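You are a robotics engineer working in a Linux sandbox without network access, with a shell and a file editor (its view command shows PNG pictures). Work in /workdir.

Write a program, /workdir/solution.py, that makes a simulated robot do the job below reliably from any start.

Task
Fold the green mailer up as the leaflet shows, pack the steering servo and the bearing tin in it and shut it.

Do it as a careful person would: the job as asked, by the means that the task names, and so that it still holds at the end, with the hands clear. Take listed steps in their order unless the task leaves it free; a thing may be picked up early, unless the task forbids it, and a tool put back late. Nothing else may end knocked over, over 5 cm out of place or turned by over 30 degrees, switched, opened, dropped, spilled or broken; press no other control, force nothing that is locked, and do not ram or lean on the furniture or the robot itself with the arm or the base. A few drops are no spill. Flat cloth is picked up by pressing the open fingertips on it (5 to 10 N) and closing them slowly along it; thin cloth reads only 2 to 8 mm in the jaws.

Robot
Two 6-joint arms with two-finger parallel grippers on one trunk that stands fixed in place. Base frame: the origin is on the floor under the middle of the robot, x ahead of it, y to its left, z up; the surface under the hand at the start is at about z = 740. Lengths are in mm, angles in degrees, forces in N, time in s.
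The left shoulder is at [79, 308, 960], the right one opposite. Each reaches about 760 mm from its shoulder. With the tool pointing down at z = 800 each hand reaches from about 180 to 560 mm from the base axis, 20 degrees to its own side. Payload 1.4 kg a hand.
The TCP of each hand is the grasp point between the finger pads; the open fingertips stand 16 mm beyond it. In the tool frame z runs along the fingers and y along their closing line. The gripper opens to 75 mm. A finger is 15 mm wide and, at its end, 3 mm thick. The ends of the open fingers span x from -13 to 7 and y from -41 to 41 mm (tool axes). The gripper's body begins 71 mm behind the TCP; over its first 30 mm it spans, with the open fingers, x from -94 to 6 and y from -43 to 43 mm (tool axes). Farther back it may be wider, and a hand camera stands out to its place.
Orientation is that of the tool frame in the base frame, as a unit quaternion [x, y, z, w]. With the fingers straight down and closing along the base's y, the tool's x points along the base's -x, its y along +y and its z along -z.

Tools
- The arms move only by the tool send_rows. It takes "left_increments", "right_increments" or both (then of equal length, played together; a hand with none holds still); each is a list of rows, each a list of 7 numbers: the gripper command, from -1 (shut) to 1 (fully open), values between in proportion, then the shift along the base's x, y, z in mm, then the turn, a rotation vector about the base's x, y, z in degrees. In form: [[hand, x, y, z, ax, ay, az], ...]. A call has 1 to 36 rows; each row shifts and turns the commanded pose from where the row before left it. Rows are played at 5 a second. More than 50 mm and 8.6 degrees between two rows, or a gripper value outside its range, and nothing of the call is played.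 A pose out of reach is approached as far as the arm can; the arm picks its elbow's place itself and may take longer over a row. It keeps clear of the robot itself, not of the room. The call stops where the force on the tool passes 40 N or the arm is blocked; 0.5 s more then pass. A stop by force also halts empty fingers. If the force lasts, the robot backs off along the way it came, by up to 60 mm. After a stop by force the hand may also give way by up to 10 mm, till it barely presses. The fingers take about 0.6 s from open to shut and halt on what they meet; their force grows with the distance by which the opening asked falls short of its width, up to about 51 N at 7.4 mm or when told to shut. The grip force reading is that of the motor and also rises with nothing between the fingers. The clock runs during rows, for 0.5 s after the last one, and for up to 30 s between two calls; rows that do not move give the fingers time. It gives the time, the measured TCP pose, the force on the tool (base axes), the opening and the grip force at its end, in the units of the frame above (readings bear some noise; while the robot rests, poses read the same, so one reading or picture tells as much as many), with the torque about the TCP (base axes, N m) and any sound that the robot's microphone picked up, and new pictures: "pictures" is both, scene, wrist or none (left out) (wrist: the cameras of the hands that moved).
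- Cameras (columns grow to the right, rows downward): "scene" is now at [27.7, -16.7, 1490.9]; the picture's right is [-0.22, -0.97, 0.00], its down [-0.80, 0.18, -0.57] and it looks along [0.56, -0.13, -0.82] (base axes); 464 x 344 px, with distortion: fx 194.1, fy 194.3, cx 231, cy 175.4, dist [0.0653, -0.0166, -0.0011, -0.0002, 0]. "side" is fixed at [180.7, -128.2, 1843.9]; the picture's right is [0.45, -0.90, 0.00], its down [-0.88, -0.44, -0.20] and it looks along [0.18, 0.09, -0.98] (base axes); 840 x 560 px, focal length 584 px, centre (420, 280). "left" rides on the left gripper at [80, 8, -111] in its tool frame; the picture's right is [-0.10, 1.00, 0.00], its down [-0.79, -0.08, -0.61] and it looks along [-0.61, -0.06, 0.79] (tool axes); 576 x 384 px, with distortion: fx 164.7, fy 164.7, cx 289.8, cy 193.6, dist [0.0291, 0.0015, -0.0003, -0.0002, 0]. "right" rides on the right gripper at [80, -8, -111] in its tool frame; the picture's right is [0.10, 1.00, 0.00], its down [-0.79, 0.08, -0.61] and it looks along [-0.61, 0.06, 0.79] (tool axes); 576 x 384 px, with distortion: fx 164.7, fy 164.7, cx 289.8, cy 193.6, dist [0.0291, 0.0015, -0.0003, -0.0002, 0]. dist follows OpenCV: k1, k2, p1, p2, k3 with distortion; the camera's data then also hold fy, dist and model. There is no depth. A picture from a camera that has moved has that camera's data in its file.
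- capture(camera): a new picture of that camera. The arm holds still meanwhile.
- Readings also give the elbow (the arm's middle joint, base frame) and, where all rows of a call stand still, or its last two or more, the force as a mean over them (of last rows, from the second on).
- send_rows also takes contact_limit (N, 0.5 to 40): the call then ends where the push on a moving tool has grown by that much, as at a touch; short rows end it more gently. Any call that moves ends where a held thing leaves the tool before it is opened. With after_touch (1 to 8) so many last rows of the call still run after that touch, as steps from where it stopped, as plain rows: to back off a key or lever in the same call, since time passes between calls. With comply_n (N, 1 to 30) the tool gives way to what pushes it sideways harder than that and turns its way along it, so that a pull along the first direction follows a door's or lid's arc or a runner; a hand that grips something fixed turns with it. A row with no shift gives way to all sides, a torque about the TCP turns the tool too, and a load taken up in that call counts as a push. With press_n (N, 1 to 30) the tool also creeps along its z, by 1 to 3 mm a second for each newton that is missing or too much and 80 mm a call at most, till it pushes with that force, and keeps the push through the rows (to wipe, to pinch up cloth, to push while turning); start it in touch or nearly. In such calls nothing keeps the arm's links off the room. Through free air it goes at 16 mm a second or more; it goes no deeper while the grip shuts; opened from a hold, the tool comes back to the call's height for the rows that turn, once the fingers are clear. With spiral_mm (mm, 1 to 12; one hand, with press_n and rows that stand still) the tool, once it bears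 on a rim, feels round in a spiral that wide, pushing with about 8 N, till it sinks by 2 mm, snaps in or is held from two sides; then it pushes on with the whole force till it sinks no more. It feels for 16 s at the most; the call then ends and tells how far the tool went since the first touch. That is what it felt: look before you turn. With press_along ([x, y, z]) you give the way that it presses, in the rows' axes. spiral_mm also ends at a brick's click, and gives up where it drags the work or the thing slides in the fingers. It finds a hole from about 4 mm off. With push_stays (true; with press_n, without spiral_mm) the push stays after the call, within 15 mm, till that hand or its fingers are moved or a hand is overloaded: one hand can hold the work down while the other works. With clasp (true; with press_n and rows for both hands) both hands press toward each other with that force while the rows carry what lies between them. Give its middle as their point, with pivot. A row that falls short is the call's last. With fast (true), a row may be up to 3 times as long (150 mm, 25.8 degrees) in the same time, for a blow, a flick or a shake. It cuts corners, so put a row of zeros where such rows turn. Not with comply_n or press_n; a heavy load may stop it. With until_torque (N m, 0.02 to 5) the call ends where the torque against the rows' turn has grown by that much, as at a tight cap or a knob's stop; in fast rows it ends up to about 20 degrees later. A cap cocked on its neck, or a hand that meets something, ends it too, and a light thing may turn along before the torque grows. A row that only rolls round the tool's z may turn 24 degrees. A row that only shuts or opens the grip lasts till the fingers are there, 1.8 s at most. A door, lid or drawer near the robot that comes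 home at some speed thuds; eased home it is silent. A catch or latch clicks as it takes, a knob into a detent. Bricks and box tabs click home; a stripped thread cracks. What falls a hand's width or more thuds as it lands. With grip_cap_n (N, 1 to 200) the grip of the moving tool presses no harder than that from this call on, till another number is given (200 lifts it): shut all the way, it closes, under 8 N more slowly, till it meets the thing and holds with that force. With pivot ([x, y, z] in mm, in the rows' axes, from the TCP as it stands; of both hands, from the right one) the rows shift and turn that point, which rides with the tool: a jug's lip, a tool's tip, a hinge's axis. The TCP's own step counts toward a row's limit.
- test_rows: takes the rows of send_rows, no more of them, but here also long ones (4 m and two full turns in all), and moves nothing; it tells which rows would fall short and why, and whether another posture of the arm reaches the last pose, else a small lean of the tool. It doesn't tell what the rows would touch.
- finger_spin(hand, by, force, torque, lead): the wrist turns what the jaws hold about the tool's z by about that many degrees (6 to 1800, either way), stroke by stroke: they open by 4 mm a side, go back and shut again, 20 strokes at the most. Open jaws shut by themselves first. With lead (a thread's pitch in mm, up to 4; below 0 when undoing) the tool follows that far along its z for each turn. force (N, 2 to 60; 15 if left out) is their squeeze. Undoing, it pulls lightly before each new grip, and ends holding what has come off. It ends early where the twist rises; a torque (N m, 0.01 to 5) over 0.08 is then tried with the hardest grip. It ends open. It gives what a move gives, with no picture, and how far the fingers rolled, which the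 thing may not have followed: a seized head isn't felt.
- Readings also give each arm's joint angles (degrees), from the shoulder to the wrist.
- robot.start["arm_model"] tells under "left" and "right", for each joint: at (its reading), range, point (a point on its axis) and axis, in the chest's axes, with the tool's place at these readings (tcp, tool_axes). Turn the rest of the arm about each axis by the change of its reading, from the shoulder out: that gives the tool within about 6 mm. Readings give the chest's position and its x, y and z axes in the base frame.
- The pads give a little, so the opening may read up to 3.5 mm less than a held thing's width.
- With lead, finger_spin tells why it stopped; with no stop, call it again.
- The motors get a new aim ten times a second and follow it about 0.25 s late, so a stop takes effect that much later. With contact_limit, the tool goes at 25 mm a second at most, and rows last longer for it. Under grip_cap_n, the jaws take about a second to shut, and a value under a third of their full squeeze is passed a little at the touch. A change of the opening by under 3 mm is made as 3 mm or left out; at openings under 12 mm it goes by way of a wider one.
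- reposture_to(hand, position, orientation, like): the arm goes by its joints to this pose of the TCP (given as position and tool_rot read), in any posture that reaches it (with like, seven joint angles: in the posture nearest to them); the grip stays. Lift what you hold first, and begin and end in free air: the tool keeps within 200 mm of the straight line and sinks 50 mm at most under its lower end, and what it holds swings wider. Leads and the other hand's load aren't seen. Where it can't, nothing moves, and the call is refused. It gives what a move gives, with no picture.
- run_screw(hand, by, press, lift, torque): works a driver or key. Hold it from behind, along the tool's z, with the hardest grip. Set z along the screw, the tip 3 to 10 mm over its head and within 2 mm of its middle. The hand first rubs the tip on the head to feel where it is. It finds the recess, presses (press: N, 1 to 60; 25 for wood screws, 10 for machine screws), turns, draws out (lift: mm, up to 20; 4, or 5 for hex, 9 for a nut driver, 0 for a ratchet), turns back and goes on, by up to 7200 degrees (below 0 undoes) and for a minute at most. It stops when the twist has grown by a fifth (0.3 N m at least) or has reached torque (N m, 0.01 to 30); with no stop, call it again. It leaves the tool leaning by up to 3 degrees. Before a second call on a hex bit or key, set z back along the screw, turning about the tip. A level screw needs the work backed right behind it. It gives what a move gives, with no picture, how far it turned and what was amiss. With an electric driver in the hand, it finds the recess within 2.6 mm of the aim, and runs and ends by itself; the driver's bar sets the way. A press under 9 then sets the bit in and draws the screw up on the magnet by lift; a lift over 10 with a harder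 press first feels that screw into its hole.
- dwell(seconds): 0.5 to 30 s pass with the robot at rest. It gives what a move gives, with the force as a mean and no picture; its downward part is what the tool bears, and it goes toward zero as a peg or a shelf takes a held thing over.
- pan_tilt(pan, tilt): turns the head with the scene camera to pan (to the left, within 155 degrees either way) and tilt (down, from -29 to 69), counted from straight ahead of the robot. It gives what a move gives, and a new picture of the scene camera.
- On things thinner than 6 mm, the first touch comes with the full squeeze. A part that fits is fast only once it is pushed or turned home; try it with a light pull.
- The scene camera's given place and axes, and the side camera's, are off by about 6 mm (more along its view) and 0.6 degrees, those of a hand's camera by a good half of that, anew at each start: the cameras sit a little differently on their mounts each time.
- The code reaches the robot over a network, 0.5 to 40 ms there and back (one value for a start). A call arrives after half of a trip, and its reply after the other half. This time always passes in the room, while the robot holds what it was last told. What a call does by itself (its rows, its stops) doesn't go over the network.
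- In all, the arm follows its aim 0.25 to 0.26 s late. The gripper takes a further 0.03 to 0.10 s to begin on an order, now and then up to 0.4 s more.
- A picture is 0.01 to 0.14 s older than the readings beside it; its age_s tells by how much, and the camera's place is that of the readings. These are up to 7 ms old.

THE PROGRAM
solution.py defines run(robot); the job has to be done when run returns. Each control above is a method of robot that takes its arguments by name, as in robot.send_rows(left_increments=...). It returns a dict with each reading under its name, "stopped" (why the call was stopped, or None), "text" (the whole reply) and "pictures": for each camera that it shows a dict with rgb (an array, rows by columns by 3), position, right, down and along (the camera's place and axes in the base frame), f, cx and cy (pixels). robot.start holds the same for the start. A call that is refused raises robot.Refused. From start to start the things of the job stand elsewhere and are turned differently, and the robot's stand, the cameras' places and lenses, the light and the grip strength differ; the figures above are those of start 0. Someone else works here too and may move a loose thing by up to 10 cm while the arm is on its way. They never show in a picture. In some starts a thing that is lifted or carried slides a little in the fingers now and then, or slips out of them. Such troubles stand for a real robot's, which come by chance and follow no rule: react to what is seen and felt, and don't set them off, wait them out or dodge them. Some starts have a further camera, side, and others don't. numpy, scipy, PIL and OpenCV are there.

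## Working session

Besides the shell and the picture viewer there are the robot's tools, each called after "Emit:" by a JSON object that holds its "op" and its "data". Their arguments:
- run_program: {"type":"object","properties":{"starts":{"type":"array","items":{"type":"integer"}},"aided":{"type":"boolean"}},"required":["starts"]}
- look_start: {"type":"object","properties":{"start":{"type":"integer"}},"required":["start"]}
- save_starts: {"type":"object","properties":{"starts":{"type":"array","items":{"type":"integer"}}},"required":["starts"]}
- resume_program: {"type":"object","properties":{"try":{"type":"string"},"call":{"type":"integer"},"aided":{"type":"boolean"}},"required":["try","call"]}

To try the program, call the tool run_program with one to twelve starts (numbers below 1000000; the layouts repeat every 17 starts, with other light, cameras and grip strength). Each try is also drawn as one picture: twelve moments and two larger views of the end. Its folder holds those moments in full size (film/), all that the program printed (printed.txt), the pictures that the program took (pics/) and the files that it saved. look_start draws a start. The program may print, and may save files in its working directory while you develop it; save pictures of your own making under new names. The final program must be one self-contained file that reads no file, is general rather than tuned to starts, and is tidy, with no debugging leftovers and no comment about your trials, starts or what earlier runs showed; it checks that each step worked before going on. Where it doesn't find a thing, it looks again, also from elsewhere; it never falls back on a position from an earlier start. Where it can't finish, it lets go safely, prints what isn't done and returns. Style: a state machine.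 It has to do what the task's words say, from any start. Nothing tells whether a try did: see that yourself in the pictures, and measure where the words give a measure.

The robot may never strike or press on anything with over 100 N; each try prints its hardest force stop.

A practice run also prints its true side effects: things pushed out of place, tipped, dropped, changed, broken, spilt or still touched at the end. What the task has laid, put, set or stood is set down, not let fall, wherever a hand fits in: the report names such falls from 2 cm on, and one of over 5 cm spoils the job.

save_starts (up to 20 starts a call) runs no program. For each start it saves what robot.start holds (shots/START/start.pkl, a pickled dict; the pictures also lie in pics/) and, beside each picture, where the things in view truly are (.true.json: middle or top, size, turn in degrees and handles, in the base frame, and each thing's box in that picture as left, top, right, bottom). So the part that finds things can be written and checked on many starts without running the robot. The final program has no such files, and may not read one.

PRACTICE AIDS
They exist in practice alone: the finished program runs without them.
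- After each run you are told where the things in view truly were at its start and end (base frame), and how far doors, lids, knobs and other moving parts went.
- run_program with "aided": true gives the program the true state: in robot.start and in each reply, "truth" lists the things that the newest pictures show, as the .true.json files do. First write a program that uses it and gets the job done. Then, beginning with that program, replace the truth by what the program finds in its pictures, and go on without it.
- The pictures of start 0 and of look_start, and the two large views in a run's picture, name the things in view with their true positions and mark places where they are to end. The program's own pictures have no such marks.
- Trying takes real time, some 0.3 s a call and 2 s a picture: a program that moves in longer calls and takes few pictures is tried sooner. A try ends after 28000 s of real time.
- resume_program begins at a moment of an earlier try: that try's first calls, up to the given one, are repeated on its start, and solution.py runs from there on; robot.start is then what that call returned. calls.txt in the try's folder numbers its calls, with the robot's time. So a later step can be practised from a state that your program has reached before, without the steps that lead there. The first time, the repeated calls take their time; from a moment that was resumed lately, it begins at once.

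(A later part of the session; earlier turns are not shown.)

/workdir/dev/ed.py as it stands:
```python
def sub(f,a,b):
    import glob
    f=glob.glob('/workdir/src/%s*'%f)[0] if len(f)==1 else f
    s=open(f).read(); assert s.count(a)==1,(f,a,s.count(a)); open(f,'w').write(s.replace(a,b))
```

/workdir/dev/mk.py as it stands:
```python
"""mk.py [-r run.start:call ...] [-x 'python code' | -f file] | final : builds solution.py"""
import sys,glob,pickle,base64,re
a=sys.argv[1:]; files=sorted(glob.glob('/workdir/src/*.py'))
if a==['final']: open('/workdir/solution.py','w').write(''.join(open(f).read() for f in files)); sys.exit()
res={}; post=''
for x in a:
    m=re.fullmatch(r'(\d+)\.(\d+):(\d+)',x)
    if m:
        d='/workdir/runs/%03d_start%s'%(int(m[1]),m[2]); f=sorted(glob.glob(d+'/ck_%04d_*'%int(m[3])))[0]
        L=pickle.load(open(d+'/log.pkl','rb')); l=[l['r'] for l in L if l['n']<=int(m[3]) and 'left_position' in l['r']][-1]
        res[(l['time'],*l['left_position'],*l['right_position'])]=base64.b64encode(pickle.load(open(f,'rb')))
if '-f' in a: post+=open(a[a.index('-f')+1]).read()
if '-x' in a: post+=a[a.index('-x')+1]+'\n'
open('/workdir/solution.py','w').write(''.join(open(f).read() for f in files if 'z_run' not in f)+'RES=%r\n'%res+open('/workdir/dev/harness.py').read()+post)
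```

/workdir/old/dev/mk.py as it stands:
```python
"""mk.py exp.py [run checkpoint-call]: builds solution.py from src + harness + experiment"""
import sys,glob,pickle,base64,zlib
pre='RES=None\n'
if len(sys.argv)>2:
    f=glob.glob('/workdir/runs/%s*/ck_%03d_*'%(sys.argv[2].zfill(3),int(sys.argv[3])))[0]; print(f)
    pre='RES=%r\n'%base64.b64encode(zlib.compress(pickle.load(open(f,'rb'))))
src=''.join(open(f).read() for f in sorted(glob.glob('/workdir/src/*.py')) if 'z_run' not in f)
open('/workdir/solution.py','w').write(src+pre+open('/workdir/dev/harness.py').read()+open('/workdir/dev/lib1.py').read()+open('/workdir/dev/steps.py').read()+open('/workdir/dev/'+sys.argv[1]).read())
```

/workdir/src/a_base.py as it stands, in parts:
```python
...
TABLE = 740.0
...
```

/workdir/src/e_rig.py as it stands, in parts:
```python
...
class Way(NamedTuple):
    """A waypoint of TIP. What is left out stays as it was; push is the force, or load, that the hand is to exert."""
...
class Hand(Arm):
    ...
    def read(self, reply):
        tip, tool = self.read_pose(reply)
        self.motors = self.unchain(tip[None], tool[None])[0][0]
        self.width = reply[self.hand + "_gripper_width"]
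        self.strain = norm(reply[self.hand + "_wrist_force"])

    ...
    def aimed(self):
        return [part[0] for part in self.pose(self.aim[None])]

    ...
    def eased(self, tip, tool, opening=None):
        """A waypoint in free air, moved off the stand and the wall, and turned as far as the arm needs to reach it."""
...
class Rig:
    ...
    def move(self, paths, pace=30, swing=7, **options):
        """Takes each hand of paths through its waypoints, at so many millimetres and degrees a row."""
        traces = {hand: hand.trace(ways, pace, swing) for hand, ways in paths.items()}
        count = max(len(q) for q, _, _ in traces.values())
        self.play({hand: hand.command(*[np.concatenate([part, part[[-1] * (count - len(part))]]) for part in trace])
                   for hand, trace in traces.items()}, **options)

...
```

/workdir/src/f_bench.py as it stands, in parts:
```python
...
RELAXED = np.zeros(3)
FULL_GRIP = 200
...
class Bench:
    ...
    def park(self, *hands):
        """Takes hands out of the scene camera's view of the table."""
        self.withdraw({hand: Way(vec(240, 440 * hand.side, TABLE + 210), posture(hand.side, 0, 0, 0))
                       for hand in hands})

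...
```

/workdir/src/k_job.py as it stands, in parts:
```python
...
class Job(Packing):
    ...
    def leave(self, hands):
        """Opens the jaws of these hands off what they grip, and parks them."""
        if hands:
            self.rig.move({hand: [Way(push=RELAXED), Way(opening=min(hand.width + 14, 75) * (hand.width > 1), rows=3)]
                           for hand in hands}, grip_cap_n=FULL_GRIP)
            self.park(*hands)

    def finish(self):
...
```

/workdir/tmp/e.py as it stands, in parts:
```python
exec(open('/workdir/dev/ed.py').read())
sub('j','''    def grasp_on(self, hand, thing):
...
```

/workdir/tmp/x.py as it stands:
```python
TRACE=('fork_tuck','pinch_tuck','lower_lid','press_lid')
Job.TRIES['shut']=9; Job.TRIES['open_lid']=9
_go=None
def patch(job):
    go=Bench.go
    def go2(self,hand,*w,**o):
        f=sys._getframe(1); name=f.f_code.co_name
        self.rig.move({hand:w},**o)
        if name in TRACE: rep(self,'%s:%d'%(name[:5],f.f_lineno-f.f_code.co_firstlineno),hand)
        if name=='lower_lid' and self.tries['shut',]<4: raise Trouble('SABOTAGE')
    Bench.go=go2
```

```bash
cd /workdir; python3 - <<'E'
exec(open('/workdir/dev/ed.py').read())
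sub('k','''        """Opens the jaws of these hands off what they grip, and parks them."""
        if hands:
            self.rig.move({hand: [Way(push=RELAXED), Way(opening=min(hand.width + 14, 75) * (hand.width > 1), rows=3)]
                           for hand in hands}, grip_cap_n=FULL_GRIP)
            self.park(*hands)
''','''        """Opens the jaws off what they grip, fully where a flap may spring open in them, and parks these hands."""
        paths = {}
        for hand in hands:
            (tip, tool), wide = hand.aimed(), hand.width > 20
            opening = 75 if wide else (hand.width + 14) * (hand.width > 1)
            paths[hand] = [Way(push=RELAXED), Way(opening=opening, rows=3), Way(rows=2)]
            if wide and tip[2] < TABLE + 200:
                paths[hand].append(hand.eased(tip - 55 * tool[:, 2], tool)._replace(rows=5))
        if paths:
            self.rig.move(paths, grip_cap_n=FULL_GRIP)
            self.park(*hands)
''')
E
python3 dev/mk.py 145.8006:519 -f tmp/x.py
```

```text
(no output)
```

Emit:
{"op": "resume_program", "data": {"try": "145_start8006", "call": 519, "aided": true}}

```text
start 8006: the program ran to its end; ended at 1420 s after 187 calls; force stops 0; side effects: none; picture: runs/147_start8006/film.png
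truly, at the start (base frame, mm): green mailer middle [246.0, -22.0, 741.0], turned -122.0 degrees; steering servo middle [349.0, 315.0, 750.0], turned -114.0 degrees; green mailer inside top [249.0, -24.0, 743.0], turned -122.0 degrees; bearing tin middle [337.0, -327.0, 748.0], turned -58.0 degrees; green mailer left wall top middle [328.0, 108.0, 741.0], turned to 0.0 degrees (shut 90.0, open 0.0); green mailer left outer wall middle [310.0, 80.0, 741.0], turned to -0.0 degrees (shut 90.0, open 0.0); green mailer left inner wall middle [345.0, 135.0, 741.0], turned to 0.0 degrees (shut 90.0, open 0.0); green mailer left front ear middle [236.0, 116.0, 741.0], turned to -0.0 degrees (shut 90.0, open 0.0); green mailer left back ear middle [375.0, 28.0, 741.0], turned to 0.0 degrees (shut 90.0, open 0.0); green mailer back wall middle [317.0, -67.0, 741.0], turned to -0.0 degrees (shut 90.0, open 0.0); green mailer right back ear middle [256.0, -160.0, 741.0], turned to 0.0 degrees (shut 90.0, open 0.0); green mailer lid middle [386.0, -110.0, 741.0], turned to -0.0 degrees (shut 90.0, open 0.0); green mailer right lid wing middle [332.0, -196.0, 741.0], turned to 0.0 degrees (shut 90.0, open 0.0); green mailer front wall middle [176.0, 23.0, 741.0], turned to 0.0 degrees (shut 90.0, open 0.0); green mailer right outer wall middle [182.0, -124.0, 741.0], turned to -0.0 degrees (shut 90.0, open 0.0); green mailer tuck flap middle [452.0, -152.0, 741.0], turned to -0.0 degrees (shut 90.0, open 0.0)
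truly, at the end (base frame, mm): green mailer middle [401.0, 10.0, 741.0], turned -101.0 degrees; steering servo middle [414.0, 36.0, 753.0], turned 171.0 degrees; green mailer inside top [405.0, 9.0, 743.0], turned -101.0 degrees; bearing tin middle [388.0, -15.0, 751.0], turned -117.0 degrees; green mailer left wall top middle [417.0, 96.0, 801.0], turned to 84.1 degrees (shut 90.0, open 0.0); green mailer right wall top middle [385.0, -77.0, 801.0], turned to 79.2 degrees (shut 90.0, open 0.0); orange phase lead middle [603.0, -459.0, 750.0]; blue phase lead middle [604.0, 417.0, 750.0]; yellow phase lead middle [603.0, 507.0, 750.0]; green mailer left outer wall middle [418.0, 99.0, 771.0], turned to 89.6 degrees (shut 90.0, open 0.0); green mailer right outer wall middle [384.0, -80.0, 771.0], turned to 89.6 degrees (shut 90.0, open 0.0); green mailer left inner wall middle [416.0, 92.0, 772.0], turned to 95.2 degrees (shut 90.0, open 0.0); green mailer right inner wall middle [386.0, -73.0, 773.0], turned to 100.0 degrees (shut 90.0, open 0.0); green mailer left lid wing middle [416.0, 86.0, 777.0], turned to 95.0 degrees (shut 90.0, open 0.0); green mailer right lid wing middle [388.0, -67.0, 777.0], turned to 94.2 degrees (shut 90.0, open 0.0)
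truly, parts that move: green mailer left wall top turns from 90 (shut) to 0 (open) degrees: 0 at the start, 0 to 84.1 on the way, 84.1 at the end; green mailer left outer wall turns from 90 (shut) to 0 (open) degrees: -0 at the start, -0 to 90.4 on the way, 89.6 at the end; green mailer left inner wall turns from 90 (shut) to 0 (open) degrees: 0 at the start, 0 to 95.4 on the way, 95.2 at the end; green mailer left front ear turns from 90 (shut) to 0 (open) degrees: -0 at the start, -0 to 90 on the way, 89.5 at the end; green mailer left back ear turns from 90 (shut) to 0 (open) degrees: 0 at the start, 0 to 0 on the way, 0 at the end; green mailer back wall turns from 90 (shut) to 0 (open) degrees: -0 at the start, -0 to 91.3 on the way, 91.2 at the end; green mailer right back ear turns from 90 (shut) to 0 (open) degrees: 0 at the start, 0 to 0 on the way, 0 at the end; green mailer lid turns from 90 (shut) to 0 (open) degrees: -0 at the start, -23.1 to 91.3 on the way, 91.3 at the end
706 END done
```

```bash
cd /workdir; cut -c1-150 runs/147_*/log.txt | sed 's/^ *//' | head -110
```

```text
519 shut
523 fork_:32  R(45,21,209) e(1,-0,6) r(2,1,-1) F(-0,5,2) w31 (402,2) -91 t0
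528 fork_:36  R(46,5,186) e(2,-0,0) r(2,0,-0) F(-0,4,1) w23 lid=8 tuck=50 (402,2) -91 t0
530 fork_:36  R(46,-1,177) e(2,1,1) r(2,1,-1) F(1,3,3) w23 lid=9 tuck=62 (402,2) -91 t0
532 fork_:36  R(46,-2,169) e(2,2,2) r(2,1,-1) F(1,2,3) w23 tuck=72 (402,2) -91 t0
534 fork_:36  R(46,-3,163) e(2,1,4) r(2,2,-1) F(1,1,5) w23 tuck=79 (402,2) -91 t0
536 fork_:36  R(45,0,152) e(1,3,0) r(2,2,-1) F(3,-1,8) w24 tuck=101 (402,2) -91 t0
539 pinch:12  L(-27,37,167) e(2,1,0) r(0,-0,-0) F(1,6,1) w60 (402,2) -91 t0
542 pinch:15  L(-29,31,149) e(-0,-0,-3) r(-1,0,0) F(0,7,2) w60 (402,2) -91 t0
545 pinch:22  L(-29,28,146) e(0,-3,-1) r(-1,0,0) F(0,2,4) w56 lid=11 tuck=104 (403,1) -91 t0
547 pinch:22  L(-29,26,142) e(0,-4,-1) r(-1,0,0) F(1,2,4) w49 tuck=111 (403,1) -91 t0
549 pinch:22  L(-29,25,137) e(-0,-3,-2) r(-1,0,-0) F(1,6,3) w38 tuck=122 (403,2) -91 t0
551 lower:10  L(-29,1,123) e(-0,-2,-1) r(-0,-0,-0) F(0,4,3) w39 back=91 lid=30 (403,2) -91 t0
!! 551 shut: SABOTAGE
551 recover
(405,-1) -91 e(0,0) 0.4  lid=12(+3) tuck=70(-1)
560 shut
564 fork_:32  R(37,-18,180) e(-8,-1,8) r(0,1,2) F(-1,-1,2) w30 (402,2) -91 t0
569 fork_:36  R(42,-14,165) e(-2,2,6) r(0,0,0) F(-1,4,0) w23 (403,2) -91 t0
571 fork_:36  R(41,-19,153) e(-4,1,1) r(-0,-0,1) F(1,1,3) w23 lid=16 tuck=86 (403,2) -91 t0
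573 fork_:36  R(41,-20,148) e(-3,1,1) r(-0,0,1) F(1,0,3) w23 tuck=90 (403,2) -91 t0
575 fork_:36  R(38,-22,141) e(-6,-1,-1) r(-0,-0,1) F(1,0,3) w23 tuck=98 (403,2) -91 t0
577 fork_:36  R(39,-19,137) e(-5,-0,-2) r(-1,-0,1) F(0,1,5) w23 tuck=104 (403,2) -91 t0
580 pinch:12  L(-29,12,161) e(-0,0,2) r(0,-0,0) F(-1,0,2) w59 (403,2) -91 t0
583 pinch:15  L(-30,11,142) e(-1,-1,-0) r(-0,0,0) F(-0,0,2) w59 (403,2) -91 t0
586 pinch:22  L(-31,10,138) e(-2,-2,0) r(-1,0,0) F(-0,-0,3) w56 tuck=106 (404,2) -91 t0
588 pinch:22  L(-30,10,135) e(-1,-2,1) r(-1,0,0) F(-2,-0,5) w48 lid=19 tuck=111 (405,2) -91 t0
590 pinch:22  L(-30,12,133) e(-1,1,3) r(-0,0,0) F(0,0,5) w38 tuck=122 (403,2) -91 t0
592 lower:10  L(-30,4,123) e(-1,1,-1) r(-0,-1,0) F(0,5,2) w39 lid=28 tuck=126 (403,2) -91 t0
!! 592 shut: SABOTAGE
592 recover
(404,-2) -91 e(-1,1) 0.8  lid=13(+3) tuck=74(-1) wR=94(-6)
601 open_lid
(404,-1) -91 e(-0,1) 0.7  lid=-8(+0) tuck=65(+2)
616 shut
620 fork_:32  R(37,34,203) e(-7,0,10) r(1,1,1) F(0,1,3) w30 back=89 (402,1) -91 t0
624 fork_:36  R(42,29,183) e(-2,2,3) r(-0,0,0) F(0,4,1) w23 lid=-5 tuck=71 (402,1) -91 t0
626 fork_:36  R(42,22,177) e(-2,1,2) r(0,0,1) F(-0,3,0) w23 lid=-3 tuck=76 (402,1) -91 t0
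628 fork_:36  R(43,20,173) e(-1,2,3) r(0,0,1) F(-0,4,1) w23 tuck=81 (402,1) -91 t0
630 fork_:36  R(43,19,168) e(-1,2,3) r(0,-0,1) F(-0,4,2) w23 tuck=87 (402,1) -91 t0
632 fork_:36  R(43,18,163) e(-1,1,2) r(0,-0,1) F(0,3,1) w23 tuck=94 (402,1) -91 t0
635 pinch:12  L(-29,55,172) e(-0,0,-2) r(-1,-0,0) F(1,8,1) w58 (402,1) -91 t0
638 pinch:15  L(-30,50,161) e(-1,1,2) r(-0,-0,0) F(0,4,1) w58 tuck=99 (402,1) -91 t0
641 pinch:22  L(-30,50,151) e(-1,1,-2) r(0,-0,0) F(-1,-5,1) w59 tuck=107 (402,1) -90 t0
643 pinch:22  L(-30,46,146) e(-1,-0,-1) r(-1,0,0) F(-0,-1,0) w51 tuck=114 (402,1) -90 t0
645 pinch:22  L(-30,42,142) e(-1,-0,-1) r(-0,0,0) F(2,7,2) w38 tuck=124 (402,1) -90 t0
647 lower:10  L(-30,3,125) e(-1,-0,1) r(-0,-0,-0) F(-1,3,5) w38 back=91 lid=28 (402,1) -90 t0
!! 647 shut: SABOTAGE
647 recover
(404,-2) -90 e(-1,1) 0.2  lid=10(+3) tuck=74(-1)
656 shut
660 fork_:32  R(38,-13,179) e(-7,-0,8) r(1,1,2) F(-0,0,3) w30 (402,1) -90 t0
664 fork_:36  R(42,-11,163) e(-2,2,3) r(0,0,0) F(-1,3,-1) w23 tuck=78 (402,1) -90 t0
666 fork_:36  R(42,-14,157) e(-2,3,3) r(0,-0,0) F(-0,1,3) w23 lid=13 tuck=83 (402,1) -90 t0
668 fork_:36  R(42,-14,149) e(-3,3,0) r(0,0,0) F(0,1,4) w23 tuck=94 (402,1) -90 t0
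670 fork_:36  R(42,-15,145) e(-2,2,0) r(-0,-0,0) F(0,0,5) w23 lid=15 tuck=98 (402,1) -90 t0
673 pinch:12  L(-29,19,169) e(0,1,4) r(0,-0,-0) F(-1,0,2) w59 (402,1) -90 t0
679 pinch:15  L(-29,17,149) e(-0,0,0) r(-0,0,0) F(-1,0,3) w59 (402,1) -90 t0
682 pinch:22  L(-30,15,142) e(-1,-3,-1) r(-1,0,0) F(-0,0,3) w59 tuck=104 (402,1) -90 t0
684 pinch:22  L(-30,15,137) e(-1,-3,-1) r(-1,0,0) F(0,-2,3) w52 tuck=111 (402,1) -90 t0
686 pinch:22  L(-29,16,134) e(-0,1,1) r(-1,0,0) F(1,1,3) w38 tuck=124 (401,1) -90 t0
688 lower:10  L(-29,4,123) e(-0,1,-1) r(-0,-0,0) F(1,5,2) w38 lid=27 tuck=127 (401,1) -90 t0
690 lower:10  L(-29,-17,101) e(-0,0,4) r(0,-1,-0) F(-1,2,4) w39 lid=48 (399,1) -90 t0
692 lower:10  L(-29,-25,77) e(0,-2,-1) r(-0,-0,-1) F(-1,1,4) w40 lid=67 tuck=125 (399,1) -90 t0
694 press:8  R(40,-8,90) e(-1,-4,-3) r(-1,-0,0) F(0,2,5) w0 lid=70 (399,1) -90 t0
696 press:14  L(-146,-19,107) e(0,8,3) r(2,0,1) F(2,-0,-3) w56 lid=67 tuck=104 (401,10) -101 t0
698 press:17  R(40,-12,65) e(-1,-0,-2) r(-0,-0,0) F(0,-0,9) w0 lid=91 tuck=88 (401,10) -101 t0
(404,7) -101 e(1,0) 0.5 
!! 706 The mailer is folded, packed and shut.
706 END done
```

```bash
cd /workdir && cp old/final_144.py solution.py && wc -l solution.py && ls src old dev && diff -r old/src_144 src
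```

```text
2192 solution.py
dev:
cam.py
dry.py
ed.py
fit0.py
geo.py
harness.py
kin.py
lg.py
load.py
mk.py
mkmid.py
ob.py
orient.py
plan.py
reg.py
reobs.py
replay.py
same.py
sheet.py
sum.py
sum2.py

old:
dev
final_083.py
final_097.py
final_113.py
final_129.py
final_144.py
src
src_062
src_067
src_070
src_074
src_075
src_077
src_081
src_082
src_088
src_095
src_105
src_109
src_113
src_123
src_129
src_144

src:
a_base.py
b_card.py
c_arm.py
d_sight.py
e_rig.py
f_bench.py
g_flat.py
h_fold.py
i_lid.py
j_pack.py
k_job.py
z_run.py
diff -r old/src_144/k_job.py src/k_job.py
48,51c48,57
<         """Opens the jaws of these hands off what they grip, and parks them."""
<         if hands:
<             self.rig.move({hand: [Way(push=RELAXED), Way(opening=min(hand.width + 14, 75) * (hand.width > 1), rows=3)]
<                            for hand in hands}, grip_cap_n=FULL_GRIP)
---
>         """Opens the jaws off what they grip, fully where a flap may spring open in them, and parks these hands."""
>         paths = {}
>         for hand in hands:
>             (tip, tool), wide = hand.aimed(), hand.width > 20
>             opening = 75 if wide else (hand.width + 14) * (hand.width > 1)
>             paths[hand] = [Way(push=RELAXED), Way(opening=opening, rows=3), Way(rows=2)]
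>             if wide and tip[2] < TABLE + 200:
>                 paths[hand].append(hand.eased(tip - 55 * tool[:, 2], tool)._replace(rows=5))
>         if paths:
>             self.rig.move(paths, grip_cap_n=FULL_GRIP)
```

```bash
cd /workdir && cat src/k_job* src/z_run*
```

```text
# ------------------------------------------------------------------ the state machine

class Job(Packing):
    """A state is the name of a method with its arguments.

        learn -> inspect -> a step -> inspect -> ... -> done
        any state, on trouble -> recover -> inspect
        any state, once its tries are used up -> give_up

    The state inspect checks in new pictures what the last step has done, and picks the next one by that."""

    USUAL_TRIES = 4
    TRIES = dict(slide=10, spin=5, crack_front=8, shift=10, seek=8, clear=6, pack=6, inspect=150, recover=25)

    def __init__(self, robot):
        super().__init__(robot)
        self.state, self.tries = ("learn",), Counter()
        self.troubles = (Trouble, robot.Refused, ValueError)  # the last from a fit or a path that has no solution

    def run(self):
        while self.state[0] not in ("done", "give_up"):
            self.state = self.step(*self.state)
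        self.finish()

    def step(self, name, *arguments):
        """Runs a state and gives the next one."""
        key = (name, *[a for a in arguments if isinstance(a, (Hand, Thing))])
        self.tries[key] += 1
        if self.tries[key] > self.TRIES.get(name, self.USUAL_TRIES):
            return "give_up", name
        try:
            return getattr(self, name)(*arguments) or ("inspect",)
        except self.troubles as trouble:
            print(f"{name}: {trouble}")
            return ("recover",)

    def let_go(self):
        """Sets down what is held and gets the hands clear. One that grips a wall keeps the box down till the last."""
        if self.held:
            self.put_back()
        holders = [hand for hand in self.hands if 1 < hand.width < 5]
        try:
            self.leave([hand for hand in self.hands if hand not in holders])
        finally:
            self.leave(holders)

    def leave(self, hands):
        """Opens the jaws off what they grip, fully where a flap may spring open in them, and parks these hands."""
        paths = {}
        for hand in hands:
            (tip, tool), wide = hand.aimed(), hand.width > 20
            opening = 75 if wide else (hand.width + 14) * (hand.width > 1)
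            paths[hand] = [Way(push=RELAXED), Way(opening=opening, rows=3), Way(rows=2)]
            if wide and tip[2] < TABLE + 200:
                paths[hand].append(hand.eased(tip - 55 * tool[:, 2], tool)._replace(rows=5))
        if paths:
            self.rig.move(paths, grip_cap_n=FULL_GRIP)
            self.park(*hands)

    def finish(self):
        """Gets the hands clear and tells how far the job has got."""
        for _ in range(self.USUAL_TRIES):
            try:
                self.let_go()
                break
            except self.troubles as trouble:
                print(f"letting go: {trouble}")
        if self.state[0] == "done":
            print("The mailer is folded, packed and shut.")
            return
        undone = ["folding the box"] * (len(self.locked) < 2)
        undone += [f"packing the {thing.name}" for thing in self.things if thing not in self.packed]
        print(f"Gave up at the step {self.state[1]}. Not done: {', '.join(undone + ['shutting the lid'])}.")

    def recover(self):
        """Lets go and finds the mailer again from afar."""
        self.upset = True
        self.let_go()
        self.rig.agree()
        if self.table is None:
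            return ("learn",)
        self.mailer = search_place(self.mailer, [self.rig.survey()])
        return ("inspect",)

    def inspect(self):
        """Looks at the mailer with all three cameras and gives the first step that is still to do."""
        scene = self.observe(*self.hands)
        self.note_locked()
        self.note_packed(scene)
        if self.mailer.tipped:
            return ("raise_back",) if abs(self.mailer.axes[1, 1]) > 0.8 else ("set_upright",)
        return self.next_flat() or self.next_wall() or self.next_lid() or ("done",)

    def off(self, goal, distance, angle):
        """Whether the mailer lies farther than that from where it is wanted."""
        return norm(goal.origin - self.mailer.origin) > distance or abs(wrap(goal.yaw - self.mailer.yaw)) > angle

    def short_of(self, crease, good, enough, *key):
        """Whether a crease needs more folding: below good at first, below enough after two tries."""
        return self.mailer.angles[crease] < (good if self.tries[key] < 2 else enough)

    def next_flat(self):
        """The steps for which the mailer lies sideways."""
        angles = self.mailer.angles
        if angles["back"] > 22:
            return None
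        for thing in self.things:
            if thing.place is None:
                return "seek", thing
            if abs(thing.place[1]) < ASIDE - 30:
                return "clear", thing
        goal = self.sideways()
        if angles["front"] < 45 and self.off(goal, 20, 180):
            return ("slide",)
        if angles["front"] < 45 and self.off(goal, np.inf, 7):
            return ("spin",)
        if angles["front"] < 6:
            return ("crack_front",)
        if self.short_of("front", 78, 70, "fold_front"):
            return ("fold_front",)
        if angles["back"] > 5:
            return ("raise_back",)
        return ("shift", goal) if self.off(goal, 30, 10) else ("crack_back",)

    def next_wall(self):
        """The steps that make the box, with its lid at the back."""
        angles = self.mailer.angles
        if len(self.locked) == 2:
            return None
        bare = all(angles[name] < 45 for name in CREASES if "ear" in name)
        if bare and self.short_of("back", 78, 68, "fold_back"):
            goal = self.work_place(-90, 362)
            return ("shift", goal) if self.off(goal, 18, 6) else ("fold_back",)
        goal = self.work_place(-90, 400)
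        if self.off(goal, 15, 5):
            return "shift", goal
        open_sides = [hand for hand in (self.right, self.left) if hand not in self.locked]
        for hand in open_sides:
            walls = [wall for wall in ("back", "front")
                     if self.short_of(f"{wall}_ear{hand.mark}", 68, 55, "fold_ears", hand)]
            if walls:
                return "fold_ears", hand, walls
        # A side that hasn't locked waits for the other, which then holds the walls upright for it.
        return "make_side", min(open_sides, key=lambda hand: self.tries["make_side", hand] if self.curl(hand) else 0)

    def next_lid(self):
        """Packing and shutting."""
        angles = self.mailer.angles
        if angles["lid"] > 68:
            return ("press_lid", self.right) if angles["lid"] < 85 else None
        if angles["lid"] > 15:
            return ("open_lid",)
        goal = self.work_place(-90, 400)
        if self.off(goal, 20, 6):
            return "shift", goal
        for hand in (self.right, self.left):
            if self.short_of("wing" + hand.mark, 84, 78, "fold_wing", hand):
                return "fold_wing", hand
        for thing in self.things:
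            if thing not in self.packed:
                return "seek" if thing.place is None else "pack", thing
        return ("crack_tuck",) if angles["tuck"] < 28 else ("shut",)


def run(robot):
    Job(robot).run()
```

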